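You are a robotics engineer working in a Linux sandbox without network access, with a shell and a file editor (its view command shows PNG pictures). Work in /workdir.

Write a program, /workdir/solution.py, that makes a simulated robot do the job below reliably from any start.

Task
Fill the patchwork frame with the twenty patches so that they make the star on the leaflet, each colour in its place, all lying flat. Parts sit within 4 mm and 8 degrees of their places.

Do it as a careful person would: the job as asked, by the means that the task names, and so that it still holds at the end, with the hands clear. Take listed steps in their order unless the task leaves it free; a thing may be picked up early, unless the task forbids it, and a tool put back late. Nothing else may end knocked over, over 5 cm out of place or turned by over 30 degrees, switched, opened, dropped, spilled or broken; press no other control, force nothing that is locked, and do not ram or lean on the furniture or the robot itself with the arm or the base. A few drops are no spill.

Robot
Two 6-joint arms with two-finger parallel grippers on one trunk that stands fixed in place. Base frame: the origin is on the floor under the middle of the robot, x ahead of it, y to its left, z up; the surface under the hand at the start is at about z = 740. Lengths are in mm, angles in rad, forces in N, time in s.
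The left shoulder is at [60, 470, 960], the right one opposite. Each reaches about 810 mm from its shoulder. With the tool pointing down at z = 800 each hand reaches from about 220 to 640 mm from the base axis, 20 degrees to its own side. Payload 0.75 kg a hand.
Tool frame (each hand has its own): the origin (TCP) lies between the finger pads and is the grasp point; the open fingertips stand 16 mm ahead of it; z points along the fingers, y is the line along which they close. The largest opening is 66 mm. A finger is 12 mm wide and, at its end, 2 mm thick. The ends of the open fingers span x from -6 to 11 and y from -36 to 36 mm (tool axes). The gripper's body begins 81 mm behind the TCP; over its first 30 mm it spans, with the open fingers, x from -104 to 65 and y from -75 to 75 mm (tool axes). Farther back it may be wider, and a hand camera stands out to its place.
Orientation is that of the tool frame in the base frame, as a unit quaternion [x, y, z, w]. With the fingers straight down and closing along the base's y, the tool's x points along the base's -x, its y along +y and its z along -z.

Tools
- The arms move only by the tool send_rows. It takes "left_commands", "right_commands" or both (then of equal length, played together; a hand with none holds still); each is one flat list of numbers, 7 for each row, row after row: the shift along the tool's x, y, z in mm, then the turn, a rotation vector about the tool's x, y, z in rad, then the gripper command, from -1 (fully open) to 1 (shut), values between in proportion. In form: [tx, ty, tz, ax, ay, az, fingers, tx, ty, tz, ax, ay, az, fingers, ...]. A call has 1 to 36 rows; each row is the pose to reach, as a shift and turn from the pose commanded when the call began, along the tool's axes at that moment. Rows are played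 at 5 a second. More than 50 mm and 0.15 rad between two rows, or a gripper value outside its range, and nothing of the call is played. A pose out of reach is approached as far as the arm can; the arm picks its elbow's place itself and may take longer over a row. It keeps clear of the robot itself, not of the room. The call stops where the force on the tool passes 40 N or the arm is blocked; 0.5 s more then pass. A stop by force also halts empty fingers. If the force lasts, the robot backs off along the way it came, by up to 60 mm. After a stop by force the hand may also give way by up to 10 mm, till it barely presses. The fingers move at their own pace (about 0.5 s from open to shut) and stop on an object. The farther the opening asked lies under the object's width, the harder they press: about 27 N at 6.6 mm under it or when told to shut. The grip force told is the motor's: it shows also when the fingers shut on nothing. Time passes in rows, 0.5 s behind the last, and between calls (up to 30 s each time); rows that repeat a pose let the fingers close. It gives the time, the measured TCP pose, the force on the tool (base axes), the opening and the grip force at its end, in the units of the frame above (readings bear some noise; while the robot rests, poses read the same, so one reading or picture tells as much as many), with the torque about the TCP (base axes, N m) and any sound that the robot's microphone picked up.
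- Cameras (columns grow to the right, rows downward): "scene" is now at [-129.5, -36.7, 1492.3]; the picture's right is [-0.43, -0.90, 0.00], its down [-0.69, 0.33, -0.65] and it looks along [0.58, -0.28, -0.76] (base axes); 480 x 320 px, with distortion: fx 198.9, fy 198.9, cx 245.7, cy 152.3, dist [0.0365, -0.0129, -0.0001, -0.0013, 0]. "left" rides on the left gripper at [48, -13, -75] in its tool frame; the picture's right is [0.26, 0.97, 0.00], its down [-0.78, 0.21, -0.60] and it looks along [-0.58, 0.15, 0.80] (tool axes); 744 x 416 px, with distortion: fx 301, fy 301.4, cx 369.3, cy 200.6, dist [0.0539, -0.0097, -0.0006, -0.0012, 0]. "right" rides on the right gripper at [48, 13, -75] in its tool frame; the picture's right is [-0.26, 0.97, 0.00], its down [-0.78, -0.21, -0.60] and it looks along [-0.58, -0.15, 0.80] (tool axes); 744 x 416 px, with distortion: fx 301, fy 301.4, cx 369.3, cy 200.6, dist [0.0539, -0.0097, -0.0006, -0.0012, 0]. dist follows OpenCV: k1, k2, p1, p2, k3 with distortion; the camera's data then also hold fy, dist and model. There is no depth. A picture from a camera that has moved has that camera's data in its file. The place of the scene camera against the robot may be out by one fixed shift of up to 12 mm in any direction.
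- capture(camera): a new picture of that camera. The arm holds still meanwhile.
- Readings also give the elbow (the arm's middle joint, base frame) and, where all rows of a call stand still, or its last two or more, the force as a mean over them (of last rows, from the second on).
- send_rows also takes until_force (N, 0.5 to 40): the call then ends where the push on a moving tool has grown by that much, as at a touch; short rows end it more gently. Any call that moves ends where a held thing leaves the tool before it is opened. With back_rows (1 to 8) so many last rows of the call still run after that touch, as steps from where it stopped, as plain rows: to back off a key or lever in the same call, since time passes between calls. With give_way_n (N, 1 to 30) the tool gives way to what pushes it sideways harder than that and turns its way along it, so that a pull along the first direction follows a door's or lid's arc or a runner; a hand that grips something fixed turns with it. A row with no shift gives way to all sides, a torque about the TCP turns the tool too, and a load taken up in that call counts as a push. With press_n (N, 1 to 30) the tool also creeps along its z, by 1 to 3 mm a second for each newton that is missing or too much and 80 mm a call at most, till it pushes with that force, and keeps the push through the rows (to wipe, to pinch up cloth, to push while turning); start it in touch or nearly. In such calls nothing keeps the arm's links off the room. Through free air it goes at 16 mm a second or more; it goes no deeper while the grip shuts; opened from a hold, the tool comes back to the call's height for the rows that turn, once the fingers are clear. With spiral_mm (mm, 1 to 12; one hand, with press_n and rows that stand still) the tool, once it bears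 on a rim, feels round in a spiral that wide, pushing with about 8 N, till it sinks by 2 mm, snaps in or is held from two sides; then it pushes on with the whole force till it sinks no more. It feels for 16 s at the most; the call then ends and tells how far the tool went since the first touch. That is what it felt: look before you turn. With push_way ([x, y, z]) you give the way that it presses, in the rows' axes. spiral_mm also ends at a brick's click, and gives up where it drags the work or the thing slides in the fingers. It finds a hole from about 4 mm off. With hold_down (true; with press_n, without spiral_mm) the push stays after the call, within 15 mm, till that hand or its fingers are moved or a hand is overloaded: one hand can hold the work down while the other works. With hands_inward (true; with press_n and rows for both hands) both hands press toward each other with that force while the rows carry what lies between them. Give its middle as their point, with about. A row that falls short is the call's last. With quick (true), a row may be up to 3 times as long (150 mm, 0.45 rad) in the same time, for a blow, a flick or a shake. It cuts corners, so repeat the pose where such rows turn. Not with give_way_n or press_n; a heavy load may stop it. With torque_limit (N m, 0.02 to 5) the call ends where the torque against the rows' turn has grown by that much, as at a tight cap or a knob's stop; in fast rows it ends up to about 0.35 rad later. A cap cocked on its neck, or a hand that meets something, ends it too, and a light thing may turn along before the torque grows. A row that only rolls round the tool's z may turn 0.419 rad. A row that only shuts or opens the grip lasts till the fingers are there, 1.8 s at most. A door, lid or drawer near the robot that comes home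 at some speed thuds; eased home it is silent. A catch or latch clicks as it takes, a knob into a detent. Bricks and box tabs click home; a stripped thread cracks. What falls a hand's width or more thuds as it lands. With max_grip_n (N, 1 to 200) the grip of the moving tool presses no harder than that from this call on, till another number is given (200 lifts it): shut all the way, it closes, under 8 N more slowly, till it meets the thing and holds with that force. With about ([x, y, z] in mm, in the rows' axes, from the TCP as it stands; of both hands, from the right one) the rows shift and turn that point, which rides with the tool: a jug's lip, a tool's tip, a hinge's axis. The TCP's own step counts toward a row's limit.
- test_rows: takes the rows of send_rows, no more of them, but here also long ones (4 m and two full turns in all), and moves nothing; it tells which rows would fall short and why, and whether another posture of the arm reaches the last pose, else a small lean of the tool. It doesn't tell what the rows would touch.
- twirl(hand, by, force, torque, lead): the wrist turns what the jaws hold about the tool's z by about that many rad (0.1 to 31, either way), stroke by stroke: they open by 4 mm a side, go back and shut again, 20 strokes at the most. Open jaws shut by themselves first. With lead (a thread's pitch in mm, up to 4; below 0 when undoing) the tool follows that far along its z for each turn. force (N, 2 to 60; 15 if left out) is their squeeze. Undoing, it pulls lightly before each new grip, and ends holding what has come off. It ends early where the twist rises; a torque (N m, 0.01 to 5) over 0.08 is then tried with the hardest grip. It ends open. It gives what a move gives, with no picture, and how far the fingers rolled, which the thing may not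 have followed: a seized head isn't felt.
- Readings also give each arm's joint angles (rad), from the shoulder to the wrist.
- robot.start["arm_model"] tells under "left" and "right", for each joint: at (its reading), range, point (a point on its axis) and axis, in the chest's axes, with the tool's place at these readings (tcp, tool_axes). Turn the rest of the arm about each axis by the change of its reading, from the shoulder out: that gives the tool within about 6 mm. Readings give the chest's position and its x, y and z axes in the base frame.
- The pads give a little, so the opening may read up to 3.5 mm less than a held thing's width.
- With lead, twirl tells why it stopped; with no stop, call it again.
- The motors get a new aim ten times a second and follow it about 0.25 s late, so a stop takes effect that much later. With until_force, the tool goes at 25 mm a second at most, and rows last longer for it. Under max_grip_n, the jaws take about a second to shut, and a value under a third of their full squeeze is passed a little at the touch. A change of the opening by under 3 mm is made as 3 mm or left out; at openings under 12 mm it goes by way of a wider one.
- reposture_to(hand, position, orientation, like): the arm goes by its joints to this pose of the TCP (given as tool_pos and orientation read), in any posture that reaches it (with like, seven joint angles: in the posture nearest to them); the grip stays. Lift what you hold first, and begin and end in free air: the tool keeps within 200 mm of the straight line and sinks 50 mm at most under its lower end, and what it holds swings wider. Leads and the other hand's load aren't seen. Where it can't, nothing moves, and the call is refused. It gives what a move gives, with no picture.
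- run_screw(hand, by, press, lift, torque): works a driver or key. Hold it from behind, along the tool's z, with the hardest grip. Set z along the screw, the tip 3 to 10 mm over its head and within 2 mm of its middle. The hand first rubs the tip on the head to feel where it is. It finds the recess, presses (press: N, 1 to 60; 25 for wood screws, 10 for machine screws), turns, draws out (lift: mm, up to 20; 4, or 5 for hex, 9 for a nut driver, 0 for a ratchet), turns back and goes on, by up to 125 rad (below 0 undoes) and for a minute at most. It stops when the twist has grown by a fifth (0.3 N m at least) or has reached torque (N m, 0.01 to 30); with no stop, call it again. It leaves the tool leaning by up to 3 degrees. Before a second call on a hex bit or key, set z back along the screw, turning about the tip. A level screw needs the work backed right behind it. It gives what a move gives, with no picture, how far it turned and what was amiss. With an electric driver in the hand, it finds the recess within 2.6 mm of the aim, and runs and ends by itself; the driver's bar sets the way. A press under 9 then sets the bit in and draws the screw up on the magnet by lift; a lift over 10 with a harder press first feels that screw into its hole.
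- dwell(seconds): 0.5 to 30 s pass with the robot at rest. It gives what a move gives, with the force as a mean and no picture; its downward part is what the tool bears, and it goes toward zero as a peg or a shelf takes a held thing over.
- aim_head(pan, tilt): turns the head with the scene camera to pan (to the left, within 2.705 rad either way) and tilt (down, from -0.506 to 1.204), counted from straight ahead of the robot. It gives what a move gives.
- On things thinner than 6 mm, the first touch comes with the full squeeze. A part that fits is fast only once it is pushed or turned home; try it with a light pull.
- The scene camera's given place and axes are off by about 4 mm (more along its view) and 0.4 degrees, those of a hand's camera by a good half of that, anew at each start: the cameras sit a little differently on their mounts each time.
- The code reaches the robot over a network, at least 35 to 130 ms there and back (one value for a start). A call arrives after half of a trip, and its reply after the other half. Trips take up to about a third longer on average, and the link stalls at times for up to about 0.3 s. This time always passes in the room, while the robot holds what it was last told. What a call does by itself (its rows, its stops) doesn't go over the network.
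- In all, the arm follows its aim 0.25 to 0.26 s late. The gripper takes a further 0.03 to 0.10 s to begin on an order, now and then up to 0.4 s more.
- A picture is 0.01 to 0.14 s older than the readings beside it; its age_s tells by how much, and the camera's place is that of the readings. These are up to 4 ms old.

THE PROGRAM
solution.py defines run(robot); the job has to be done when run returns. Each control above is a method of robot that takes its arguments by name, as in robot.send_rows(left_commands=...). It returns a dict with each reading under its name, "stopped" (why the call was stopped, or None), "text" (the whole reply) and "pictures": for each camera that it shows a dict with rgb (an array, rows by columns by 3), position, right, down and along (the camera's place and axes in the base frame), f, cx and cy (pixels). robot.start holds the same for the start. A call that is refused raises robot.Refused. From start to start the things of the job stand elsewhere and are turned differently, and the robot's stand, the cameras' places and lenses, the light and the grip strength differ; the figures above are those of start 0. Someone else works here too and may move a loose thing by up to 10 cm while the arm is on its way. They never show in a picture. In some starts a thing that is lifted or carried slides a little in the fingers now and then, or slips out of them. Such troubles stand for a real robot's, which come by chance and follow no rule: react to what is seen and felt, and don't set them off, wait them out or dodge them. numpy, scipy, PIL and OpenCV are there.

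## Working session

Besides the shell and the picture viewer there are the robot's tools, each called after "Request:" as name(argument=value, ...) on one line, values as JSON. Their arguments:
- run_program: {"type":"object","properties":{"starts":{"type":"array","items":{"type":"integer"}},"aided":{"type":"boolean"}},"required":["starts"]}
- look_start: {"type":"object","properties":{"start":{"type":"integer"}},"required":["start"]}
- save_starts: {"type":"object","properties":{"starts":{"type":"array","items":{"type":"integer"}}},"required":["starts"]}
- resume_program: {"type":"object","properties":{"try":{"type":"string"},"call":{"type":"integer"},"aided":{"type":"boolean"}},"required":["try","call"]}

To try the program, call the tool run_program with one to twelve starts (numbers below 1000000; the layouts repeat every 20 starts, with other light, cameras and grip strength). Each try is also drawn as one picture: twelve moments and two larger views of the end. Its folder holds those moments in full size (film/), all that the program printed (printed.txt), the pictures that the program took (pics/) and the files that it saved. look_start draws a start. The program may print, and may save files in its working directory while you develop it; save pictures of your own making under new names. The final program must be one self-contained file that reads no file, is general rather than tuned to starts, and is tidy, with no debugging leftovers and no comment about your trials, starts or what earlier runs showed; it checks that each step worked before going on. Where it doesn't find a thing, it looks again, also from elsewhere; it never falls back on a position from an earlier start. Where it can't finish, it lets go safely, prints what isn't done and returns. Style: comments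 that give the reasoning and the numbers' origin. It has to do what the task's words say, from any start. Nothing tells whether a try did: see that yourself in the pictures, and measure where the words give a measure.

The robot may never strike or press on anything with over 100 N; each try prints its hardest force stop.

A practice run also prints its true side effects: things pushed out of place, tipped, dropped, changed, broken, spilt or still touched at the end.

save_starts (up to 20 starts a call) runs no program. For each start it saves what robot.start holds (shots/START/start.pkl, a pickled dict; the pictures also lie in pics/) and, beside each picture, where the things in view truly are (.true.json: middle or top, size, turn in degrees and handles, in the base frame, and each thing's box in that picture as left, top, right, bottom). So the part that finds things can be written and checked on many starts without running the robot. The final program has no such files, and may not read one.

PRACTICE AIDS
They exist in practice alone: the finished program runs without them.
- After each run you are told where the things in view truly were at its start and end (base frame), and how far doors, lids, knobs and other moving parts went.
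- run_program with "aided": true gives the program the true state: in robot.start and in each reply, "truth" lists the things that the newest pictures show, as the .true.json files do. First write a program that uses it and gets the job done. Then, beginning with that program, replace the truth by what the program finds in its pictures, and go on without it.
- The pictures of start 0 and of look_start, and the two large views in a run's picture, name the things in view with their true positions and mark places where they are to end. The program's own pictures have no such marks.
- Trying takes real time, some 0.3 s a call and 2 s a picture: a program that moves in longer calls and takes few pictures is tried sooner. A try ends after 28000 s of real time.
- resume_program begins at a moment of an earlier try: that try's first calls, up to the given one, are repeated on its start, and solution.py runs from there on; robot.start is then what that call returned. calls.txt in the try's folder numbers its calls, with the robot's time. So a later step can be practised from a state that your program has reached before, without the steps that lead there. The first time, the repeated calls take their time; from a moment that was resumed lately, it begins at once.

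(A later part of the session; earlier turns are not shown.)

```bash
cd /workdir
cat > kin.py <<'E'
import numpy as np
from scipy.spatial.transform import Rotation as Rot
IDX=[0,1,3,4,5,6]
def rot(v): return Rot.from_rotvec(v).as_matrix()
class Kin:
    def __init__(s,start,h):
        m=start['arm_model'][h]
        c=np.array(start['chest position']); A=np.array(start['chest axes']).T
        s.at=np.array(m['at'])[IDX]; s.rng=np.array(m['range'])[IDX]
        s.pt=np.array(m['point'])[IDX]@A.T+c; ax=np.array(m['axis'])[IDX]@A.T; s.ax=ax/np.linalg.norm(ax,axis=1)[:,None]
        s.tcp=A@np.array(m['tcp'])+c; s.R=Rot.from_matrix(A@np.array(m['tool_axes']).T).as_matrix()
    def fk(s,q,jac=False):
        R=np.eye(3);t=np.zeros(3);axs=[];pts=[]
        for i in range(6):
            axs.append(R@s.ax[i]); pts.append(R@s.pt[i]+t)
            r=rot(s.ax[i]*(q[i]-s.at[i])); t=t+R@(s.pt[i]-r@s.pt[i]); R=R@r
        p=R@s.tcp+t
        if jac:
            axs=np.array(axs);pts=np.array(pts)
            return p,R@s.R,np.vstack([np.cross(axs,p-pts).T,axs.T]),axs,pts
        return p,R@s.R
    def ik(s,p,R,q):
        q=np.array(q,float)
        for _ in range(30):
            p0,R0,J,_,_=s.fk(q,True)
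            e=np.r_[p-p0,Rot.from_matrix(R@R0.T).as_rotvec()]
            d=np.linalg.solve(J,e); q+=d/max(1,np.abs(d).max()/0.3)
            if np.abs(d).max()<1e-7: break
        return q
E
cat > an1.py <<'E'
import pickle,numpy as np,sys
from kin import *
np.set_printoptions(precision=1,suppress=True,linewidth=200)
log=pickle.load(open(sys.argv[1]+'/log.pkl','rb'))
st=log[0][1]; K=Kin(st,'right')
p,R=K.fk(np.zeros(6)); print(p,R.round(3)); print(K.fk(np.zeros(6),True)[3].round(4),K.fk(np.zeros(6),True)[4].round(2))
prev=None
for tag,r,cmd in log:
    if 'right_tool_pos' not in r or tag not in('view','step'): continue
    if r['time']>135: break
    q=np.array(r['right_joint angles'])[IDX]
    p,R=K.fk(q)
    qc=K.ik(*cmd['right'],q)
    qm=K.ik(np.array(r['right_tool_pos']),Rot.from_quat(r['right_orientation']).as_matrix(),q)
    if prev is not None: print(tag,'fk-read',p-r['right_tool_pos'],'dqc',(qc-prev[0])*1e3,'dq',(q-prev[1])*1e3,'q-qc',(q-qc)*1e3)
    prev=(qc,q)
E
python3 an1.py runs/004_start2 | cut -c1-190
```

```text
[ 119.3 -469.8 1759.6] [[ 1. -0. -0.]
 [ 0.  1. -0.]
 [ 0.  0.  1.]]
[[ 0.  0.  1.]
 [-0.  1.  0.]
 [-0.  1.  0.]
 [ 0.  0.  1.]
 [-0.  1.  0.]
 [ 0. -0.  1.]] [[  59.9 -469.9  911.8]
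 [  59.9 -469.9  959.8]
 [ 119.4 -469.9 1259.8]
 [ 119.4 -469.9 1459.9]
 [ 119.4 -469.9 1559.9]
 [ 119.4 -469.9 1664.6]]
view fk-read [-0.2  0.4 -0.3] dqc [ 230.2  169.2 -383.7 -307.7  500.9 -142.2] dq [ 225.  176. -379. -311.  504. -139.] q-qc [-2.1 -3.8  0.9  6.2  0.4  5.8]
view fk-read [-0.2  0.4  0.1] dqc [-216.7 -221.8  412.2  307.3 -477.2 -619.1] dq [-209. -201.  403.  302. -480. -615.] q-qc [ 5.5 17.  -8.3  1.  -2.3 10. ]
view fk-read [ 0.3  0.2 -0.1] dqc [ -15.6  225.6 -369.6  275.5  351.1 2228.7] dq [ -18.  206. -363.  276.  353. 2210.] q-qc [ 3.1 -2.6 -1.7  1.5 -0.4 -8.7]
view fk-read [-0.  -0.3  0.1] dqc [ 101.6 -256.2  473.8 -274.2 -424.1 -491.5] dq [  96. -237.  462. -269. -415. -475.] q-qc [ -2.5  16.6 -13.5   6.6   8.7   7.8]
view fk-read [-0.5  0.1 -0.4] dqc [  96.3  133.9 -329.1 -146.3  452.9 -815.7] dq [  98.  111. -310. -150.  443. -815.] q-qc [-0.8 -6.4  5.6  2.9 -1.2  8.4]
view fk-read [0.  0.6 0. ] dqc [-106.4  -42.7  130.9  145.  -346.6 -964.6] dq [-101.  -22.  120.  143. -353. -967.] q-qc [ 4.6 14.3 -5.3  1.  -7.6  6. ]
view fk-read [-0.5  0.1 -0.9] dqc [  -3.2  -30.6  -48.2    8.4  139.9 1531.9] dq [  -2.  -26.  -38.   10.  147. 1519.] q-qc [ 5.7 18.9  4.9  2.6 -0.6 -6.9]
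view fk-read [-0.4  0.4  0.1] dqc [   6.4   77.   -60.5   -7.5  -76.9 -242.2] dq [   0.   50.  -58.   -1.  -73. -232.] q-qc [-0.7 -8.   7.5  9.1  3.3  3.2]
view fk-read [-0.5 -0.3 -0.7] dqc [   2.6  -38.2   19.8  -54.1  154.6 -197.6] dq [   0.  -12.    4.  -54.  150. -196.] q-qc [-3.3 18.2 -8.4  9.2 -1.3  4.8]
view fk-read [ 0.3  0.2 -0.1] dqc [ -29.8  106.3  -70.4   53.3 -172.7 -880.8] dq [ -24.   78.  -51.   50. -175. -883.] q-qc [  2.5 -10.2  11.1   5.9  -3.6   2.6]
view fk-read [-0.2 -0.4 -0.5] dqc [ 132.6  132.3 -277.2 -286.1  368.9  361.6] dq [ 129.  137. -284. -284.  374.  351.] q-qc [-1.1 -5.5  4.3  8.   1.5 -8. ]
view fk-read [-0.4  0.8  0.3] dqc [ -38.1 -227.6  466.   287.3 -461.9 1173.1] dq [ -33. -205.  450.  281. -461. 1178.] q-qc [  4.   17.1 -11.7   1.7   2.4  -3.1]
view fk-read [-0.4  0.4  0.1] dqc [ -59.9 -120.   100.    14.5   40.1  206.2] dq [ -56. -122.  106.   14.   35.  206.] q-qc [ 7.9 15.  -5.7  1.2 -2.7 -3.3]
view fk-read [-0.4  0.7 -0.3] dqc [ -34.5  151.7 -177.5  -15.2    5.6 -935.1] dq [ -40.  128. -160.   -9.    5. -936.] q-qc [ 2.4 -8.7 11.8  7.4 -3.3 -4.2]
view fk-read [-0.4  0.2 -0.1] dqc [ 101.8  -60.4   79.3 -182.4   40.6 -740. ] dq [  96.  -37.   61. -183.   40. -729.] q-qc [-3.4 14.7 -6.5  6.8 -3.9  6.9]
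view fk-read [-0.5 -0.1 -0.2] dqc [ -68.6  -24.9   -1.2  182.8  -33.3 1136.9] dq [ -63.  -21.   -7.  179.  -24. 1120.] q-qc [  2.2  18.6 -12.3   3.    5.4 -10.1]
view fk-read [-0.5  0.3 -0.8] dqc [  91.9  208.2 -416.7 -164.9  626.1 -349.2] dq [  87.  182. -398. -160.  619. -333.] q-qc [-2.7 -7.6  6.4  8.  -1.7  6.1]
view fk-read [-0.3  0.2 -0.2] dqc [ -93.6 -135.1  333.9  164.8 -616.4  199.3] dq [ -87. -110.  314.  160. -609.  188.] q-qc [  3.8  17.5 -13.5   3.2   5.7  -5.2]
view fk-read [-0.3  0.4 -0.2] dqc [  61.3  -30.3  -63.7 -213.9  343.6 -481.7] dq [  52.  -37.  -40. -211.  335. -469.] q-qc [-5.4 10.8 10.2  6.1 -2.8  7.6]
view fk-read [0.3 0.3 0. ] dqc [-141.8  -80.8  212.5  213.1 -381.9 -716.3] dq [-134.  -79.  197.  208. -382. -717.] q-qc [ 2.4 12.6 -5.3  1.  -2.9  6.9]
view fk-read [-0.4  0.2  0. ] dqc [ 293.3  143.1 -159.5 -435.2  214.2  360.9] dq [ 289.  124. -152. -431.  218.  350.] q-qc [-2.  -6.6  2.2  5.1  0.9 -4. ]
view fk-read [-0.4 -0.6 -0.1] dqc [-247.6 -117.1  172.9  435.2 -253.4  -42.1] dq [-242.  -96.  163.  436. -254.  -36.] q-qc [ 3.7 14.6 -7.7  5.9  0.3  2.1]
view fk-read [-0.   0.3 -0.3] dqc [  65.4  -16.6  -65.1 -130.4  124.4 -130.6] dq [  59.  -15.  -49. -127.  123. -129.] q-qc [-2.7 16.1  8.4  9.3 -1.1  3.8]
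view fk-read [-0.1 -0.1 -0.3] dqc [ -25.9   10.5   44.8  132.1  -98.1 2202. ] dq [ -21.    5.   31.  129.  -97. 2192.] q-qc [ 2.2 10.6 -5.4  6.2 -0.  -6.2]
view fk-read [ 0.2  0.1 -0.2] dqc [   23.9   -46.7   -26.2    -6.9    78.5 -1737.1] dq [   19.   -42.   -14.   -12.    76. -1725.] q-qc [-2.7 15.3  6.7  1.1 -2.5  5.9]
step fk-read [ 0.   0.  -0.8] dqc [ 28.2 104.5 -10.    6.3 -99.8 895. ] dq [ 25.  84. -12.  10. -97. 873.] q-qc [ -6.   -5.2   4.7   4.8   0.3 -16.1]
step fk-read [ 0.1 -0.1 -0.2] dqc [-3.1  3.7 -7.  -0.   3.2 -3.1] dq [ 0.  2. -3.  0.  0.  0.] q-qc [ -2.8  -7.    8.7   4.8  -3.  -12.9]
step fk-read [ 0.2  0.3 -0.1] dqc [-3.1  3.8 -7.  -0.   3.3 -3.1] dq [  0.   7. -14.   0.  10.   2.] q-qc [ 0.3 -3.7  1.7  4.8  3.8 -7.8]
step fk-read [-0.1  0.1 -0.2] dqc [-3.1  3.8 -7.1 -0.   3.3 -3.1] dq [ 0.  5. -7.  0.  2.  0.] q-qc [ 3.4 -2.5  1.8  4.8  2.5 -4.7]
step fk-read [0.4 0.3 0.3] dqc [-3.1  3.8 -7.1 -0.   3.3 -3.1] dq [-2.  1. -6.  0.  3.  0.] q-qc [ 4.5 -5.3  3.   4.8  2.1 -1.6]
step fk-read [-0.3 -0.  -0.2] dqc [-3.1  3.8 -7.2 -0.   3.3 -3.1] dq [-3.  6. -8.  0.  6.  0.] q-qc [ 4.6 -3.2  2.1  4.8  4.8  1.4]
step fk-read [ 0.4 -0.2 -0.3] dqc [-3.   3.9 -7.2 -0.   3.4 -3. ] dq [-4.  5. -9.  0.  3. -2.] q-qc [ 3.6 -2.   0.4  4.8  4.4  2.5]
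step fk-read [ 0.2 -0.3 -0.4] dqc [ 3.  -3.9  7.2  0.  -3.4  3. ] dq [0. 0. 0. 0. 0. 0.] q-qc [ 0.6  1.8 -6.9  4.8  7.8 -0.6]
step fk-read [0.4 0.1 0. ] dqc [ 3.1 -3.8  7.2  0.  -3.3  3.1] dq [ 0.  0.  0.  0. -5.  0.] q-qc [ -2.5   5.7 -14.    4.8   6.1  -3.6]
step fk-read [-0.3  0.6 -0.4] dqc [ 3.1 -3.8  7.1  0.  -3.3  3.1] dq [ 2.  0.  7.  0. -4.  0.] q-qc [ -3.6   9.5 -14.2   4.8   5.5  -6.7]
step fk-read [-0.8 -0.2 -0.5] dqc [ 3.1 -3.8  7.1  0.  -3.3  3.1] dq [ 3.  0.  9.  0. -3.  4.] q-qc [ -3.7  13.3 -12.3   4.8   5.8  -5.8]
step fk-read [-0.5 -0.1 -0.1] dqc [ 3.1 -3.8  7.   0.  -3.3  3.1] dq [  2.  -2.  14.   0. -11.   3.] q-qc [-4.8 15.  -5.3  4.8 -2.  -5.9]
step fk-read [-0.4  0.  -0.3] dqc [ 3.1 -3.7  7.   0.  -3.2  3.1] dq [ 4. -3.  8.  0. -5.  4.] q-qc [-4.  15.8 -4.3  4.8 -3.7 -5.1]
step fk-read [-0.4 -0.4 -0.8] dqc [ 3.2 -3.7  6.9  0.  -3.2  3.2] dq [ 1. -4.  6.  0. -1.  1.] q-qc [-6.1 15.5 -5.2  4.8 -1.5 -7.2]
step fk-read [0.  0.5 0.2] dqc [ 3.2 -3.7  6.9  0.  -3.2  3.2] dq [ 6. -2.  1. -2. -2.  4.] q-qc [ -3.3  17.2 -11.1   2.8  -0.3  -6.4]
step fk-read [-0.2  0.  -0.5] dqc [ 3.2 -3.7  6.8  0.  -3.2  3.2] dq [ 3. -3.  9.  0. -4.  3.] q-qc [-3.5 17.8 -8.9  2.8 -1.2 -6.6]
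step fk-read [0.1 0.3 0.3] dqc [-3.2  3.7 -6.8 -0.   3.2 -3.2] dq [ 0. -2.  0.  0.  0.  0.] q-qc [-0.3 12.2 -2.1  2.8 -4.3 -3.4]
step fk-read [-0.4  0.2 -0. ] dqc [-3.2  3.7 -6.9 -0.   3.2 -3.2] dq [0. 0. 0. 0. 4. 0.] q-qc [ 2.9  8.5  4.8  2.8 -3.5 -0.2]
step fk-read [-0.7 -0.  -0.3] dqc [-3.2  3.7 -6.9 -0.   3.2 -3.2] dq [ 0.  0. -3.  0.  5.  0.] q-qc [ 6.   4.8  8.7  2.8 -1.7  2.9]
step fk-read [ 0.1 -0.2 -0.2] dqc [ 3.1  3.8 -7.   0.   3.3  3.1] dq [-2.  0. -6.  0.  3.  0.] q-qc [ 0.9  1.   9.8  2.8 -2.  -0.2]
step fk-read [ 0.1 -0.4 -0.5] dqc [ 3.1  3.8 -7.1  0.   3.3  3.1] dq [ 0.  0. -8.  0.  2.  0.] q-qc [-2.2 -2.8  8.8  2.8 -3.3 -3.3]
step fk-read [-0.3  0.4  0.1] dqc [ 3.1  3.8 -7.1  0.   3.3  3.1] dq [ 2.  0. -6.  0.  4.  0.] q-qc [-3.3 -6.6  9.9  2.8 -2.6 -6.4]
step fk-read [-0.2 -0.2 -0.5] dqc [ 3.1  3.8 -7.2  0.   3.3  3.1] dq [ 2.  2. -8.  0.  3.  4.] q-qc [-4.3 -8.4  9.1  2.8 -2.9 -5.4]
step fk-read [ 0.1 -0.4 -0.5] dqc [ 3.   3.9 -7.2  0.   3.4  3. ] dq [ 2.  5. -7.  0.  2.  3.] q-qc [-5.4 -7.3  9.3  2.8 -4.3 -5.5]
step fk-read [-0.3  0.6 -0.1] dqc [ 3.   3.9 -7.3  0.   3.4  3. ] dq [ 5.  2. -6.  0.  3.  4.] q-qc [-3.4 -9.2 10.6  2.8 -4.7 -4.5]
step fk-read [-0.4  0.5 -0.1] dqc [-3.  -3.9  7.3 -0.  -3.4 -3. ] dq [0. 0. 0. 0. 0. 0.] q-qc [-0.4 -5.3  3.3  2.8 -1.3 -1.5]
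step fk-read [-0.6  0.3 -0.1] dqc [-3.  -3.9  7.2 -0.  -3.4 -3. ] dq [ 0.  0.  0.  0. -1.  0.] q-qc [ 2.7 -1.4 -3.9  2.8  1.1  1.6]
step fk-read [-0.4  0.3 -0.4] dqc [-3.1 -3.8  7.2 -0.  -3.3 -3.1] dq [ 0.  0.  6.  0. -6.  0.] q-qc [ 5.7  2.4 -5.1  2.8 -1.6  4.6]
step fk-read [-0.4 -0.1 -0.4] dqc [-3.1 -3.8  7.1 -0.  -3.3 -3.1] dq [-2.  0.  5.  0. -3.  0.] q-qc [ 6.8  6.2 -7.2  2.8 -1.3  7.7]
step fk-read [ 0.2  0.1 -0.4] dqc [-3.1 -3.8  7.1 -0.  -3.3 -3.1] dq [-5.  0.  7.  0. -4. -6.] q-qc [ 4.9 10.  -7.2  2.8 -2.   4.8]
step fk-read [ 0.2  0.2 -0.6] dqc [-3.1 -3.8  7.  -0.  -3.3 -3.1] dq [-4.  0.  7.  0. -3. -3.] q-qc [ 4.  13.8 -7.3  2.8 -1.7  4.9]
step fk-read [-0.3  1.   0.5] dqc [-3.1 -3.7  7.  -0.  -3.2 -3.1] dq [-1. -2.  5.  0. -3. -4.] q-qc [ 6.2 15.5 -9.2  2.8 -1.5  4.1]
step fk-read [-0.3 -0.1 -0.2] dqc [-3.2 -3.7  6.9 -0.  -3.2 -3.2] dq [-7. -5.  9.  0. -2. -5.] q-qc [ 2.4 14.2 -7.2  2.8 -0.3  2.2]
step fk-read [0.  0.2 0. ] dqc [-3.2 -3.7  6.9 -0.  -3.2 -3.2] dq [-2. -3.  5.  0. -2. -1.] q-qc [ 3.5 14.9 -9.   2.8  0.9  4.4]
step fk-read [-0.5 -0.2 -0.6] dqc [ 3.2  3.7 -6.9  0.   3.2  3.2] dq [0. 0. 2. 0. 0. 0.] q-qc [ 0.4 11.2 -0.2  2.8 -2.3  1.2]
step fk-read [-0.7 -0.4 -0.7] dqc [ 3.2  3.7 -6.9  0.   3.2  3.2] dq [0. 0. 0. 0. 4. 0.] q-qc [-2.8  7.5  6.8  2.8 -1.5 -1.9]
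step fk-read [ 0.  -0.1 -0.6] dqc [ 3.1  3.7 -7.   0.   3.2  3.1] dq [ 0.  0. -4.  0.  0.  0.] q-qc [-6.   3.8  9.7  2.8 -4.7 -5.1]
step fk-read [-0.3 -0.1 -0.7] dqc [ 0.  -5.8 -1.5 -0.   7.4  0. ] dq [2. 0. 0. 0. 5. 0.] q-qc [-4.   9.6 11.3  2.8 -7.1 -5.1]
step fk-read [-0.1 -0.2  0. ] dqc [ 0.  -5.8 -1.6 -0.   7.4  0. ] dq [ 0. -2. -3.  0. 10.  0.] q-qc [-4.  13.4  9.9  2.8 -4.5 -5.1]
step fk-read [0.3 0.3 0.2] dqc [ 0.  -5.7 -1.7 -0.   7.5  0. ] dq [ 0. -4. -2.  0.  5.  0.] q-qc [-4.  15.1  9.6  2.8 -7.  -5.1]
step fk-read [ 0.1  0.5 -0. ] dqc [ 0.  -5.7 -1.8 -0.   7.5  0. ] dq [ 1. -3. -5.  0. 11.  1.] q-qc [-3.  17.8  6.4  2.8 -3.5 -4.1]
step fk-read [-0.5 -0.2 -0.7] dqc [ 0.  -5.6 -1.9 -0.   7.5  0. ] dq [ 0. -7.  0.  0.  7.  0.] q-qc [-3.  16.4  8.4  2.8 -4.  -4.1]
step fk-read [-0.4 -0.2 -0.1] dqc [ 0.  -5.6 -2.  -0.   7.6  0. ] dq [ 0. -9.  0.  0.  9.  0.] q-qc [-3.  13.  10.4  2.8 -2.6 -4.1]
step fk-read [0.3 0.4 0.3] dqc [-0.   5.6  2.   0.  -7.6 -0. ] dq [ 0.  0. -2.  0. -6.  0.] q-qc [-3.   7.4  6.4  2.8 -1.  -4.1]
step fk-read [0.  0.3 0.1] dqc [-0.   5.6  1.9  0.  -7.5 -0. ] dq [ 0.  0.  0.  0. -7.  0.] q-qc [-3.   1.8  4.4  2.8 -0.5 -4.1]
step fk-read [-0.1 -0.1 -0.1] dqc [-0.   5.7  1.8  0.  -7.5 -0. ] dq [ 0.  0.  0.  0. -8.  0.] q-qc [-3.  -3.9  2.6  2.8 -1.  -4.1]
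step fk-read [-0.2 -0.1  0.2] dqc [-0.   5.7  1.7  0.  -7.5 -0. ] dq [ 0.  0.  0.  0. -4.  0.] q-qc [-3.  -9.6  0.9  2.8  2.5 -4.1]
step fk-read [-0.1 -0.1  0.3] dqc [-0.   5.8  1.6  0.  -7.4 -0. ] dq [  0.   5.   0.   0. -10.   0.] q-qc [ -3.  -10.4  -0.7   2.8  -0.1  -4.1]
step fk-read [-0.2  0.  -0.6] dqc [-0.   5.8  1.5  0.  -7.4 -0. ] dq [ 0.  9.  0.  0. -9.  0.] q-qc [-3.  -7.2 -2.3  2.8 -1.7 -4.1]
step fk-read [ 0.2 -0.   0.2] dqc [-0.   5.9  1.4  0.  -7.3 -0. ] dq [ 0.  5.  0.  0. -5.  0.] q-qc [-3.  -8.1 -3.7  2.8  0.6 -4.1]
step fk-read [ 0.  -0.2 -0.3] dqc [-0.   6.   1.3  0.  -7.3 -0. ] dq [ 0.  7.  0.  0. -7.  0.] q-qc [-3.  -7.1 -5.   2.8  0.9 -4.1]
step fk-read [ 0.1  0.  -0. ] dqc [-0.   6.   1.2  0.  -7.3 -0. ] dq [ 0.  5.  0.  0. -7.  0.] q-qc [-3.  -8.1 -6.3  2.8  1.1 -4.1]
step fk-read [ 0.6  0.1 -0. ] dqc [ 0.  -6.  -1.2 -0.   7.3  0. ] dq [0. 0. 0. 0. 3. 0.] q-qc [-3.  -2.1 -5.   2.8 -3.1 -4.1]
step fk-read [ 0.6  0.  -0. ] dqc [ 0.  -6.  -1.3 -0.   7.3  0. ] dq [0. 0. 0. 0. 7. 0.] q-qc [-3.   3.9 -3.7  2.8 -3.4 -4.1]
step fk-read [ 0.4 -0.1 -0.1] dqc [ 0.  -5.9 -1.4 -0.   7.3  0. ] dq [0. 0. 0. 0. 7. 0.] q-qc [-3.   9.8 -2.3  2.8 -3.7 -4.1]
```

```bash
cd /workdir; cat > vis.py <<'E'
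import numpy as np, cv2
from scipy.spatial.transform import Rotation as Rot
def rot(v): return cv2.Rodrigues(np.array(v,float))[0]
def Rz(a): return rot([0,0,a])
class Pic:
    def __init__(s,p):
        s.rgb=p['rgb']; s.f=np.array([p['f'],p['fy']]); s.c=np.array([p['cx'],p['cy']]); s.d=np.array(p['dist'],float)
        s.pos=np.array(p['position'],float); s.R=Rot.from_matrix(np.array([p['right'],p['down'],p['along']]).T).as_matrix()
        s.im=s.rgb.astype(np.float32); s.h,s.w=s.im.shape[:2]
    def pix(s,P):
        x=P[...,0]/np.maximum(P[...,2],1); y=P[...,1]/np.maximum(P[...,2],1); r=np.minimum(x*x+y*y,3); k1,k2,p1,p2,_=s.d
        g=1+k1*r+k2*r*r
        return np.stack([x*g+2*p1*x*y+p2*(r+2*x*x),y*g+p1*(r+2*y*y)+2*p2*x*y],-1)*s.f+s.c
    def ray(s,u):
        K=np.array([[s.f[0],0,s.c[0]],[0,s.f[1],s.c[1]],[0,0,1]])
        x=cv2.undistortPoints(np.array(u,float).reshape(-1,1,2),K,s.d)[:,0]
        return np.c_[x,np.ones(len(x))]
def samp(im,u):
    u=u.astype(np.float32); sh=u.shape[:-1]; u=u.reshape(sh[0],-1,2)
    return cv2.remap(im,u[...,0],u[...,1],cv2.INTER_LINEAR,borderMode=cv2.BORDER_REPLICATE).reshape(sh+im.shape[2:])
def woodmask(im):
    b=cv2.GaussianBlur(im,(0,0),1)+3
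    rb=np.log(b[...,0]/b[...,2]); rg=np.log(b[...,0]/b[...,1])
    lum=b.mean(2); w=(lum>np.percentile(lum,60))&(np.abs(rb)<0.45)
    rb-=np.median(rb[w]); rg-=np.median(rg[w])
    return (rb>0.4)&(rb<1.25)&(rg>0.1)&(rg<0.55*rb)&(rg>0.2*rb)&(lum>30),rb
E
cat > fr1.py <<'E'
import pickle,sys
from vis import *
from scipy.optimize import least_squares
from scipy.ndimage import gaussian_filter1d as gf
np.set_printoptions(precision=2,suppress=True,linewidth=200)
PITCH=40.25;H=8.
def coarse(p,R,c):
    m,_=woodmask(p.im); m=cv2.morphologyEx(m.astype(np.uint8),cv2.MORPH_OPEN,np.ones((5,5)))
    dt=cv2.distanceTransform(m,cv2.DIST_L2,3); ridge=(dt>=cv2.dilate(dt,np.ones((3,3)))-0.5)&(dt>2)
    u=np.argwhere(ridge)[::3,::-1]; ry=p.ray(u)
    def f(x,ry):
        d=ry@(rot(x[:3])@R).T; o=c+x[3:]; P=o+d*((H-o[2])/np.minimum(d[:,2:],-.05))
        return np.abs(P[:,:2]).max(1)-87
    x=np.zeros(6); ry=ry[np.abs(f(x,ry))<30]
    for s in (10,4,2):
        x=least_squares(lambda x:np.r_[f(x,ry)/s,x[:3]/0.03,x[3:]/8],x,loss='cauchy',x_scale=[.01]*3+[1]*3).x
    return rot(x[:3])@R,c+x[3:]
def segs():
    S=[]
    for k in range(4):
        Q=Rz(k*np.pi/2); t=np.arange(-92,93,3.)
        S+=[(Q@[95,a,H],Q@[0,1,0],Q@[1,0,0],0) for a in t]
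        S+=[(Q@[2*PITCH,a,0],Q@[0,1,0],Q@[-1,0,0],1) for a in t if abs(a)<78]
        if k<2:
            for j in (-1,0,1): S+=[(Q@[j*PITCH,a,0],Q@[0,1,0],Q@[1,0,0],2) for a in t if abs(a)<76 and min(abs(a-i*PITCH) for i in(-1,0,1))>2]
    return [np.array(z) for z in zip(*S)]
P,Tn,Nm,Ty=segs()
def measure(p,R,c,L):
    pr=lambda X:p.pix((X-c)@R)
    u=pr(P); t=pr(P+Tn)-u; t/=np.linalg.norm(t,axis=1)[:,None]; n=np.c_[-t[:,1],t[:,0]]; n*=np.sign(((pr(P+Nm)-u)*n).sum(1))[:,None]
    s=np.arange(-L-5,L+5.1,.5)
    U=u[:,None,None]+s[None,:,None,None]*n[:,None,None]+np.arange(-3,4)[None,None,:,None]*t[:,None,None]
    I=samp(p.im,U).mean(2); lum=I.mean(2)
    ch=I[...,0]-I[...,2]*1.1
    r0=-gf(ch,2,order=1,axis=1)/lum.mean(1)[:,None]*2
    r1=gf(I[...,2],2,order=1,axis=1)/lum.mean(1)[:,None]*2
    r2=gf(np.log(lum+5),2,order=2,axis=1)*4*2
    r=np.where(Ty[:,None]==0,r0,np.where(Ty[:,None]==1,r1,r2))
    k=10+r[:,10:-10].argmax(1); i=np.arange(len(k)); a,b,cc=r[i,k-1],r[i,k],r[i,k+1]
    off=s[k]+.5*.5*(a-cc)/np.minimum(a-2*b+cc,-1e-9)
    ok=(b>0.04)&(b>=a)&(b>=cc)&(u>4).all(1)&(u<[p.w-5,p.h-5]).all(1)&(lum[i,k-8]>0.45*lum[i,k+8].clip(70))&(lum[i,k+8]>50)|((Ty==1)&(b>0.1)&(b>=a)&(b>=cc)&(lum[i,k+8]>60)&(ch[i,k-6]>5)&(u>4).all(1)&(u<[p.w-5,p.h-5]).all(1))
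    return ok,u+off[:,None]*n,n
def fine(p,R,c):
    for L,sc in ((14,3),(7,1.5),(3,.5)):
        ok,m,n=measure(p,R,c,L)
        w=np.where(Ty[ok]==2,1,.5)
        f=lambda x:w*((p.pix((P[ok]-c-x[3:])@(rot(x[:3])@R))-m[ok])*n[ok]).sum(1)
        s=least_squares(f,np.zeros(6),loss='cauchy',f_scale=sc,x_scale=[.01]*3+[1]*3); x=s.x
        R=rot(x[:3])@R;c=c+x[3:]
    return R,c,ok,m,n,s.fun
if __name__=='__main__':
    log=pickle.load(open(sys.argv[1]+'/log.pkl','rb')); out=[]
    for j,(tag,r,cmd) in enumerate(log):
        if 'time' in r: last=r
        if tag=='start' or not r.get('pictures'): continue
        (h,pp),=r['pictures'].items(); p=Pic(pp)
        fr=[t for t in r['truth'] if 'frame' in t['name']]
        if not fr: continue
        fr=fr[0]; F=Rz(np.radians((fr['yaw']+45)%90-45)); o=np.array(fr['centre'])
        R0=F.T@p.R; c0=F.T@(p.pos-o)
        R,c=coarse(p,R0,c0); R,c,ok,m,n,res=fine(p,R,c)
        out.append(dict(j=j,h=h,tag=tag,R=R,c=c,F=F,o=o,ok=ok,m=m,n=n,q=last[h+'_joint angles'],R0=p.R,c0=p.pos,good=(np.abs(res)<.6).sum(),bad=(np.abs(res)>=.6).sum(),pic={k:v for k,v in pp.items()},tool=last[h+'_tool_pos'],qt=last[h+'_orientation']))
        if tag=='view' and len(out)%3==0: print(j,h,(np.abs(res)<.6).sum(),len(res),'dc',F@(c-c0),'dR',np.degrees(Rot.from_matrix(F@R@p.R.T).as_rotvec()))
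    pickle.dump(out,open(sys.argv[1]+'/poses.pkl','wb'))
E
python3 fr1.py runs/004_start2;  python3 fr1.py runs/004_start5
```

```text
8 right 515 542 dc [ 1.47  3.81 -1.2 ] dR [-2.73 -0.47  1.77]
14 right 573 578 dc [ 2.74  3.29 -0.97] dR [-3.3  -1.58  1.39]
20 right 402 403 dc [ 3.08  2.7  -2.52] dR [-3.34 -0.73  1.49]
26 right 392 392 dc [ 1.33  4.98 -0.53] dR [-3.08 -1.69  1.04]
32 right 395 404 dc [ 2.93  3.12 -1.92] dR [-3.11 -0.66  1.67]
38 right 535 536 dc [ 1.83  4.14 -1.39] dR [-3.63 -1.72  1.17]
44 right 517 542 dc [ 1.33  3.88 -1.08] dR [-2.76 -0.49  1.78]
50 right 499 514 dc [ 1.91  3.64 -0.55] dR [-2.79 -1.02  1.6 ]
173 left 234 269 dc [ 2.19  1.32 -0.23] dR [-0.83  1.14  2.71]
179 left 483 521 dc [-0.99  1.57  0.59] dR [-0.8   1.15  1.99]
185 left 212 305 dc [ -5.12 -11.8    6.62] dR [1.29 0.63 4.3 ]
191 left 489 521 dc [-0.94  2.11 -0.1 ] dR [-0.9   1.12  1.8 ]
197 left 175 198 dc [ 3.28  0.74 -0.34] dR [-0.78  1.11  2.7 ]
203 left 384 429 dc [-1.23  3.52 -1.21] dR [-1.08  1.21  1.98]
209 left 260 331 dc [-1.23 -6.27  3.84] dR [0.25 1.27 2.49]
215 left 154 166 dc [0.49 0.44 0.97] dR [-0.36  0.84  2.9 ]
8 right 395 399 dc [-2.03 -2.68  2.33] dR [ 2.75  1.87 -2.84]
14 right 459 524 dc [-0.09 -1.96  2.57] dR [ 2.92  2.48 -2.05]
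20 right 488 523 dc [ 1.26 -1.13  5.62] dR [ 3.14  2.35 -2.35]
26 right 470 471 dc [ 1.98 -0.26  8.18] dR [ 4.33  1.45 -1.32]
32 right 425 461 dc [ 0.72 -1.03  4.77] dR [ 3.05  2.08 -2.76]
38 right 499 515 dc [ 1.   -2.91  2.65] dR [ 2.96  2.37 -1.57]
44 right 385 391 dc [-1.62 -2.89  3.32] dR [ 2.78  1.74 -3.  ]
50 right 401 406 dc [-2.25 -2.86  2.33] dR [ 2.84  2.   -2.81]
173 left 525 533 dc [-4.62 -7.02  2.08] dR [-4.24  0.01  2.76]
179 left 427 454 dc [-7.32 -2.22 -3.99] dR [-4.67  0.33  1.59]
185 left 470 479 dc [-5.15 -5.22 -1.54] dR [-4.34 -0.51  2.69]
191 left 482 513 dc [-6.68 -0.72 -4.79] dR [-4.6   0.43  1.14]
197 left 500 505 dc [-6.46 -4.16 -1.5 ] dR [-3.63  0.27  2.86]
203 left 504 540 dc [-5.47 -1.01 -4.48] dR [-4.64  0.49  0.93]
209 left 343 349 dc [-6.   -3.95 -1.13] dR [-4.33 -0.23  2.71]
215 left 484 486 dc [-3.97 -7.16  1.59] dR [-4.13 -0.23  3.  ]
```

```bash
cd /workdir; cat > ba1.py <<'E'
import pickle,sys
from vis import *
import fr1
from kin import Kin,IDX
from scipy.optimize import least_squares
np.set_printoptions(precision=2,suppress=True,linewidth=200)
P,Ty,Nm=fr1.P,fr1.Ty,fr1.Nm
def pts(g):
    Q=P.copy()
    a=Ty==0; Q[a,2]=g[1]
    a=Ty==1; Q[a]=P[a]-Nm[a]*(g[2]-2*fr1.PITCH)
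    a=Ty==2; Q[a]=P[a]*(g[0]/fr1.PITCH)
    return Q
for run in sys.argv[1:]:
    D=[d for d in pickle.load(open(run+'/poses.pkl','rb')) if d['tag']=='view' and d['bad']<0.1*d['good'] and d['good']>300]
    for d in D: d['p']=Pic(d['pic'])
    def f(x):
        Q=pts(x[:3]); r=[]
        for i,d in enumerate(D):
            y=x[3+6*i:9+6*i]; ok=d['ok']
            r.append(((d['p'].pix((Q[ok]-d['c']-y[3:])@(rot(y[:3])@d['R']))-d['m'][ok])*d['n'][ok]).sum(1))
        return np.concatenate(r)
    s=least_squares(f,np.r_[40.25,8,80.5,np.zeros(6*len(D))],loss='cauchy',f_scale=.4,x_scale='jac',max_nfev=12)
    print(run,len(D),s.x[:3],np.median(np.abs(s.fun)))
E
python3 ba1.py runs/004_start2 runs/004_start5
python3 - <<'E'
import pickle,numpy as np
from scipy.spatial.transform import Rotation as Rot
np.set_printoptions(precision=2,suppress=True,linewidth=200)
for i in range(0,20,3):
    s=pickle.load(open(f'/workdir/shots/{i}/start.pkl','rb'))
    for h in ('left','right'):
        R=Rot.from_quat(s[h+'_orientation']).as_matrix(); p=s['pictures'][h]
        print(i,h,R.T@(p['position']-s[h+'_tool_pos']),R.T@p['along'],R.T@p['right'],p['f'],p['cx'],p['cy'],p['dist'][:2], np.array(s['chest position']),s['chest axes'][0])
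E
```

```text
runs/004_start2 36 [40.03  7.22 80.27] 0.127663045828631
runs/004_start5 40 [40.08  7.46 80.4 ] 0.11976781331344503
0 left [ 47.15 -12.39 -74.51] [-0.58  0.15  0.8 ] [0.26 0.97 0.  ] 301.0 369.3 200.6 [ 0.05 -0.01] [ -0.1   0.  959.9] [1.0, 0.0004, 0.0]
0 right [ 46.84  12.97 -75.21] [-0.58 -0.15  0.8 ] [-0.26  0.97 -0.  ] 301.0 369.3 200.6 [ 0.05 -0.01] [ -0.1   0.  959.9] [1.0, 0.0004, 0.0]
3 left [ 47.52 -12.35 -74.48] [-0.57  0.15  0.8 ] [ 0.26  0.97 -0.  ] 301.0 369.3 200.6 [ 0.05 -0.01] [ -0.2   0.  960.1] [1.0, 0.0, 0.0]
3 right [ 47.07  13.28 -74.93] [-0.58 -0.15  0.8 ] [-0.26  0.97 -0.  ] 301.0 369.3 200.6 [ 0.05 -0.01] [ -0.2   0.  960.1] [1.0, 0.0, 0.0]
6 left [ 47.59 -12.39 -74.45] [-0.58  0.15  0.8 ] [ 0.26  0.97 -0.  ] 301.0 369.3 200.6 [ 0.05 -0.01] [  0.1  -0.3 960.2] [1.0, 0.0, 0.0]
6 right [ 47.8   13.27 -75.06] [-0.58 -0.15  0.8 ] [-0.26  0.97 -0.  ] 301.0 369.3 200.6 [ 0.05 -0.01] [  0.1  -0.3 960.2] [1.0, 0.0, 0.0]
9 left [ 47.4  -12.84 -74.65] [-0.58  0.15  0.8 ] [0.26 0.97 0.  ] 301.0 369.3 200.6 [ 0.05 -0.01] [ -0.1   0.  960. ] [1.0, 0.0, 0.0]
9 right [ 47.24  13.17 -75.01] [-0.58 -0.15  0.8 ] [-0.26  0.97  0.  ] 301.0 369.3 200.6 [ 0.05 -0.01] [ -0.1   0.  960. ] [1.0, 0.0, 0.0]
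12 left [ 48.38 -12.96 -73.97] [-0.58  0.15  0.8 ] [0.26 0.97 0.  ] 301.0 369.3 200.6 [ 0.05 -0.01] [  0.1   0.1 959.8] [1.0, 0.0, 0.0]
12 right [ 48.33  11.83 -75.15] [-0.58 -0.15  0.8 ] [-0.26  0.97  0.  ] 301.0 369.3 200.6 [ 0.05 -0.01] [  0.1   0.1 959.8] [1.0, 0.0, 0.0]
15 left [ 47.72 -12.65 -74.68] [-0.58  0.15  0.8 ] [0.26 0.97 0.  ] 301.0 369.3 200.6 [ 0.05 -0.01] [  0.2  -0.1 960. ] [1.0, 0.0004, 0.0]
15 right [ 47.23  11.98 -75.  ] [-0.58 -0.15  0.8 ] [-0.26  0.97 -0.  ] 301.0 369.3 200.6 [ 0.05 -0.01] [  0.2  -0.1 960. ] [1.0, 0.0004, 0.0]
18 left [ 48.14 -12.7  -74.49] [-0.58  0.15  0.8 ] [ 0.25  0.97 -0.  ] 301.0 369.3 200.6 [ 0.05 -0.01] [ -0.1   0.1 959.8] [1.0, 0.0, 0.0]
18 right [ 48.45  13.29 -75.14] [-0.58 -0.15  0.8 ] [-0.26  0.97 -0.  ] 301.0 369.3 200.6 [ 0.05 -0.01] [ -0.1   0.1 959.8] [1.0, 0.0, 0.0]
```

```bash
cd /workdir; sed -i 's/^PITCH=40.25;H=8./PITCH=40.;H=7.3/; s/Q@\[2\*PITCH,a,0\]/Q@[80.3,a,0]/' fr1.py; python3 fr1.py runs/004_start2 >/dev/null; python3 fr1.py runs/004_start5 > /dev/null
cat > an2.py <<'E'
import pickle,sys
from vis import *
from kin import Kin,IDX
from scipy.optimize import least_squares
np.set_printoptions(precision=2,suppress=True,linewidth=200)
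def mount(h):
    s=1 if h=='right' else -1
    return np.array([47.6,s*12.7,-74.8])
for run in sys.argv[1:]:
  st=pickle.load(open(run+'/log.pkl','rb'))[0][1]
  for h in ('right','left'):
    K=Kin(st,h)
    D=[d for d in pickle.load(open(run+'/poses.pkl','rb')) if d['h']==h and d['bad']<0.1*d['good'] and d['good']>300]
    Rt=[Rot.from_quat(d['qt']).as_matrix() for d in D]
    mp=np.array([R.T@(d['c0']-d['tool']) for R,d in zip(Rt,D)]); mR=Rot.from_matrix([R.T@d['R0'] for R,d in zip(Rt,D)]); MR=mR.mean().as_matrix(); MP=np.median(mp,0)
    print(run,h,len(D),'mount',MP,mp.std(0),np.degrees((mR*mR.mean().inv()).as_rotvec().std(0)),mR.mean().as_rotvec().round(4).tolist())
    for d in D:
        R=d['R0']@MR.T; d['qq']=K.ik(d['c0']-R@MP,R,np.array(d['q'])[IDX])
    # joint errors by direct IK of the true pose
    E=[]
    for d in D:
        R=d['F']@d['R']@MR.T; c=d['F']@d['c']+d['o']
        E.append(K.ik(c-R@MP,R,d['qq'])-d['qq'])
    E=np.array(E)*1e3
    v=np.array([d['tag']=='view' for d in D])
    print(' mean',E[v].mean(0),'std',E[v].std(0))
    if run.endswith('2') and h=='right':
        for d,e in zip(D,E):
            if d['tag']=='view': print('  ',d['qq'],e.round(0))
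        pr=None
        for d,e in list(zip(D,E))[25::2]:
            if d['tag']=='step':
                T=d['F']@d['c']+d['o']+d['F']@d['R']@MR.T@(np.array([0,0,16])-MP); T0=d['c0']+d['R0']@MR.T@(np.array([0,0,16])-MP)
                print('  s',(d['qq']-D[-1]['qq']).round(3)*1e3,e.round(0),T-T0)
E
python3 an2.py runs/004_start2 runs/004_start5 | cut -c1-150
```

```text
runs/004_start2 right 81 mount [ 47.2   12.2  -75.02] [0.33 0.25 0.21] [0.07 0.05 0.05] [-0.4462, -0.5832, 1.7606]
 mean [ 16.17  28.27 -32.76 -56.85  33.47  16.35] std [3.48 4.15 7.78 2.39 7.69 3.13]
   [ 0.64  0.53  1.66  0.01  0.93 -0.62] [ 19.  28. -35. -58.  34.  21.]
   [ 0.86  0.71  1.28 -0.3   1.44 -0.76] [ 17.  29. -31. -59.  29.  14.]
   [ 0.65  0.51  1.68 -0.    0.96 -1.38] [ 20.  22. -23. -53.  25.  18.]
   [0.64 0.71 1.32 0.27 1.31 0.84] [ 12.  36. -47. -58.  50.  18.]
   [0.73 0.48 1.78 0.01 0.89 0.36] [ 10.  30. -36. -57.  40.  12.]
   [ 0.83  0.58  1.47 -0.14  1.34 -0.46] [ 17.  30. -34. -59.  34.  17.]
   [ 0.73  0.57  1.59 -0.    0.99 -1.42] [ 20.  21. -21. -53.  23.  18.]
   [0.73 0.54 1.56 0.01 1.13 0.1 ] [ 14.  33. -42. -58.  42.  14.]
   [ 0.72  0.59  1.5   0.01  1.06 -0.14] [ 17.  32. -41. -60.  39.  20.]
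   [ 0.73  0.58  1.5  -0.05  1.21 -0.33] [ 17.  32. -39. -58.  38.  17.]
   [ 0.7   0.65  1.45  0.01  1.04 -1.21] [ 20.  24. -28. -54.  27.  20.]
   [ 0.83  0.79  1.17 -0.28  1.41 -0.87] [ 18.  29. -33. -56.  29.  14.]
   [0.8  0.59 1.62 0.   0.95 0.32] [ 12.  31. -38. -58.  40.  14.]
   [0.74 0.47 1.72 0.02 0.98 0.52] [ 10.  31. -37. -58.  41.  13.]
   [ 0.7   0.59  1.56  0.01  0.99 -0.41] [ 17.  30. -39. -58.  38.  19.]
   [ 0.79  0.56  1.62 -0.18  1.03 -1.15] [ 18.  23. -22. -55.  23.  17.]
   [ 0.73  0.53  1.62  0.    1.   -0.02] [ 15.  32. -39. -59.  40.  17.]
   [ 0.82  0.71  1.22 -0.16  1.62 -0.36] [ 18.  34. -41. -61.  38.  14.]
   [ 0.73  0.61  1.54  0.    1.01 -0.17] [ 16.  32. -42. -58.  41.  18.]
   [ 0.78  0.57  1.49 -0.21  1.35 -0.64] [ 18.  28. -30. -59.  30.  16.]
   [ 0.65  0.49  1.69 -0.    0.97 -1.36] [ 20.  22. -22. -53.  25.  18.]
   [ 0.94  0.62  1.54 -0.43  1.19 -1.01] [ 15.  21. -17. -56.  18.  15.]
   [ 0.7   0.52  1.7   0.    0.93 -1.04] [ 19.  25. -27. -55.  27.  20.]
   [ 0.76  0.5   1.65 -0.12  1.05 -1.17] [ 18.  24. -24. -53.  26.  16.]
   [0.74 0.51 1.68 0.01 0.96 1.02] [  6.  29. -34. -53.  42.   7.]
   [ 0.76  0.47  1.67 -0.    1.03 -0.7 ] [ 18.  27. -31. -57.  31.  20.]
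  s [ -3. -13.   4.   2.   4. -12.] [ 12.  31. -39. -58.  41.  14.] [ 4.46 -2.44 -4.33]
  s [ -4.  -1. -18.   2.  17. -10.] [ 13.  30. -38. -58.  40.  15.] [ 4.24 -2.49 -4.26]
  s [ -9.   6. -33.   2.  24. -10.] [ 13.  31. -39. -59.  40.  16.] [ 4.33 -2.5  -4.35]
  s [-12.  11. -42.   3.  28. -12.] [ 13.  31. -38. -60.  40.  17.] [ 4.18 -2.5  -4.49]
  s [-12.  11. -33.   3.  19. -12.] [ 13.  31. -39. -60.  41.  17.] [ 4.34 -2.41 -4.25]
  s [ -6.  10. -12.   1.   5.  -6.] [ 12.  30. -38. -58.  40.  14.] [ 4.14 -2.58 -4.21]
  s [-1.  1.  2.  1. -1. -0.] [ 12.  30. -38. -57.  40.  14.] [ 4.27 -2.49 -4.21]
  s [ 7. -4. 13.  1. -6.  8.] [ 11.  30. -37. -57.  40.  13.] [ 4.31 -2.69 -4.29]
  s [ 7. -4. 13.  1. -3.  8.] [ 12.  30. -38. -57.  41.  13.] [ 4.31 -2.6  -3.96]
  s [ 7. -5.  4.  1.  4.  8.] [ 12.  30. -38. -57.  41.  13.] [ 4.41 -2.68 -4.21]
  s [ 7. -5. -8.  1.  9.  8.] [ 12.  31. -39. -58.  41.  14.] [ 4.39 -2.3  -4.2 ]
  s [ 13.   1. -24.   0.  16.  14.] [ 12.  31. -39. -58.  41.  14.] [ 4.49 -2.43 -4.36]
  s [ 16.   4. -31.   0.  20.  17.] [ 12.  30. -38. -58.  40.  14.] [ 4.3  -2.66 -4.43]
  s [ 16.   4. -24.   0.  11.  17.] [ 12.  30. -39. -58.  41.  14.] [ 4.4  -2.51 -4.2 ]
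  s [ 10.   3. -13.   1.   6.  13.] [ 12.  30. -38. -58.  41.  14.] [ 4.28 -2.59 -4.32]
  s [ 4.  3. -1. -0. -0.  6.] [ 12.  30. -37. -57.  40.  13.] [ 4.21 -2.67 -4.29]
  s [-4. -6. 15.  0. -6. -2.] [ 11.  30. -39. -57.  41.  13.] [ 4.44 -2.6  -4.13]
  s [-4. -7. 15.  0. -3. -2.] [ 11.  31. -39. -57.  42.  13.] [ 4.5  -2.64 -4.13]
  s [-2. -6. 10.  0.  4. -2.] [ 12.  30. -38. -58.  41.  13.] [ 4.29 -2.79 -4.  ]
  s [ -1. -12.   7.   0.  20.  -1.] [ 12.  30. -38. -58.  41.  13.] [ 4.45 -2.83 -4.14]
  s [ -1. -22.   0.   0.  36.  -1.] [ 12.  30. -37. -58.  40.  14.] [ 4.44 -2.9  -3.97]
  s [ -1. -31.   0.  -0.  40.  -0.] [ 12.  31. -39. -58.  41.  14.] [ 4.53 -2.53 -4.16]
  s [ -1. -30.  -1.  -0.  24.  -1.] [ 12.  31. -39. -58.  41.  15.] [ 4.38 -2.54 -4.15]
  s [ -0. -25.  -0.   0.   9.  -0.] [ 12.  30. -39. -58.  41.  15.] [ 4.52 -2.32 -3.93]
  s [ -1. -11.  -1.   0.  -3.  -1.] [ 13.  30. -38. -58.  40.  15.] [ 4.13 -2.43 -4.17]
  s [  0.  -0.  -1.   0. -17.  -0.] [ 12.  30. -38. -59.  41.  15.] [ 4.31 -2.55 -4.4 ]
  s [-0.  0. -0. -0. -7.  0.] [ 12.  30. -38. -57.  41.  14.] [ 4.19 -2.52 -4.11]
runs/004_start2 left 16 mount [ 47.69 -12.24 -74.58] [0.32 0.2  0.13] [0.06 0.06 0.06] [-0.5444, -0.4203, 1.2656]
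 mean [-9.25 -6.72 11.48 26.88 -5.92 24.48] std [ 0.82 12.42 24.82  2.41 13.46  3.01]
runs/004_start5 right 74 mount [ 47.22  13.39 -75.02] [0.23 0.41 0.24] [0.06 0.06 0.05] [-0.4483, -0.5833, 1.7581]
 mean [-20.24 -16.21  13.99  69.09  -9.63   2.19] std [ 3.07  8.54 13.46  3.52  9.13  8.32]
runs/004_start5 left 24 mount [ 48.1  -12.41 -74.41] [0.27 0.43 0.52] [0.06 0.06 0.05] [-0.5449, -0.4185, 1.2637]
 mean [   0.64  -42.31   81.6    49.38 -103.65   20.56] std [ 1.92 27.53 45.63  2.59 26.74 10.35]
```

```bash
cd /workdir; cat > an3.py <<'E'
import pickle,sys
from vis import *
from kin import Kin,IDX
from scipy.optimize import least_squares
np.set_printoptions(precision=2,suppress=True,linewidth=200)
for run in sys.argv[1:]:
  st=pickle.load(open(run+'/log.pkl','rb'))[0][1]
  for h in ('right','left'):
    K=Kin(st,h)
    D=[d for d in pickle.load(open(run+'/poses.pkl','rb')) if d['h']==h and d['bad']<0.1*d['good'] and d['good']>300 and d['tag']=='view']
    D=[d for d in D if np.abs(d['o']-D[-1]['o']).max()<1]
    Rt=[Rot.from_quat(d['qt']).as_matrix() for d in D]
    mp=np.array([R.T@(d['c0']-d['tool']) for R,d in zip(Rt,D)]); mR=Rot.from_matrix([R.T@d['R0'] for R,d in zip(Rt,D)]); MR=mR.mean().as_matrix(); MP=np.median(mp,0)
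    for d in D:
        R=d['R0']@MR.T; d['qq']=K.ik(d['c0']-R@MP,R,np.array(d['q'])[IDX])
        p,R,J,ax,pt=K.fk(d['qq'],True)
        # gravity torques (Nm): upper arm, forearm, hand
        ms=[(1,1.0,(pt[1]+pt[2])/2),(2,1.3,(pt[2]+pt[4])/2),(4,0.9,p+R@[0,0,-130])]
        d['tau']=np.array([sum(np.cross(c-pt[i],[0,0,-9.81*m])@ax[i] for j,m,c in ms if j>=i or (i==3 and j==4)) for i in range(6)])/1e3
    for use in (0,1):
      def f(x):
        r=[]
        for d in D:
            p,R=K.fk(d['qq']+x[:6]/1e3+use*np.r_[0,x[15:19],0]*d['tau']/1e3)
            c=p+R@(MP+x[6:9]); Rc=R@rot(x[9:12]/1e3)@MR
            F=Rz(x[14]/1e3)@d['F']
            Rm=F@d['R']; cm=F@d['c']+d['o']+np.r_[x[12:14],0]
            tip=MR.T@(np.array([0,0,16])-MP)
            r+=[(c+Rc@tip-cm-Rm@tip)/.3,Rot.from_matrix(Rc@Rm.T).as_rotvec()/.002]
        return np.concatenate(r+[x[:6]/50,x[6:9]/3,x[9:12]/5,x[12:14]/.4,x[14:15]/6,x[15:]/30])
      s=least_squares(f,np.zeros(19),loss='soft_l1'); r=s.fun[:6*len(D)].reshape(-1,6)
      print(run,h,len(D),'off',s.x[:6].round(),'mount',s.x[6:9],s.x[9:12],'flex',s.x[15:],'res mm',r[:,:3].std(0)*.3,'mrad',r[:,3:].std(0)*2)
E
python3 an3.py runs/004_start2 runs/004_start5 | cut -c6-230
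```

```text
004_start2 right 26 off [ 17.  12.  -9. -50.  29.  19.] mount [-3.11  0.07  1.41] [7.22 1.17 0.09] flex [0. 0. 0. 0.] res mm [0.14 0.24 0.18] mrad [1.16 0.76 0.82]
004_start2 right 26 off [ 16.  11.   3. -50.  28.  20.] mount [-3.1   0.07  0.71] [7.25 0.78 0.1 ] flex [  0.37  -3.8  -10.8  -10.99] res mm [0.16 0.19 0.17] mrad [0.99 0.87 0.68]
004_start2 left 15 off [-12.  -1.   6.  31.  -1.  14.] mount [-0.56  0.51 -1.45] [-6.01 -2.51 -0.18] flex [0. 0. 0. 0.] res mm [0.32 0.27 0.44] mrad [1.95 1.27 0.9 ]
004_start2 left 15 off [-11.  -5.  -3.  30.  -5.  16.] mount [-0.54  0.69 -1.84] [-5.29 -3.15 -0.22] flex [  0.15   3.19  -4.06 -21.13] res mm [0.25 0.24 0.46] mrad [1.54 1.02 0.69]
004_start5 right 20 off [-18. -14.  10.  68. -11.  10.] mount [-2.   -0.14 -0.38] [-3.07  2.99  0.06] flex [0. 0. 0. 0.] res mm [0.79 0.98 1.62] mrad [5.28 4.02 3.09]
004_start5 right 20 off [-18.  -7.   2.  68. -13.  12.] mount [-2.02 -0.13 -0.52] [-3.28  3.2   0.08] flex [-0.62  2.13 11.22 -4.96] res mm [0.79 0.91 1.55] mrad [5.03 4.17 3.17]
004_start5 left 23 off [  7.   2. -14.  50. -47.   3.] mount [0.19 0.47 3.51] [-0.16 -1.1  -0.1 ] flex [0. 0. 0. 0.] res mm [2.92 3.   4.77] mrad [11.97 11.4   2.04]
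004_start5 left 23 off [  6.   1. -17.  49. -47.   4.] mount [0.14 0.49 5.11] [ 0.52 -0.02 -0.11] flex [-0.36  1.69 16.88  7.65] res mm [2.88 2.97 4.73] mrad [12.03 11.03  1.99]
```

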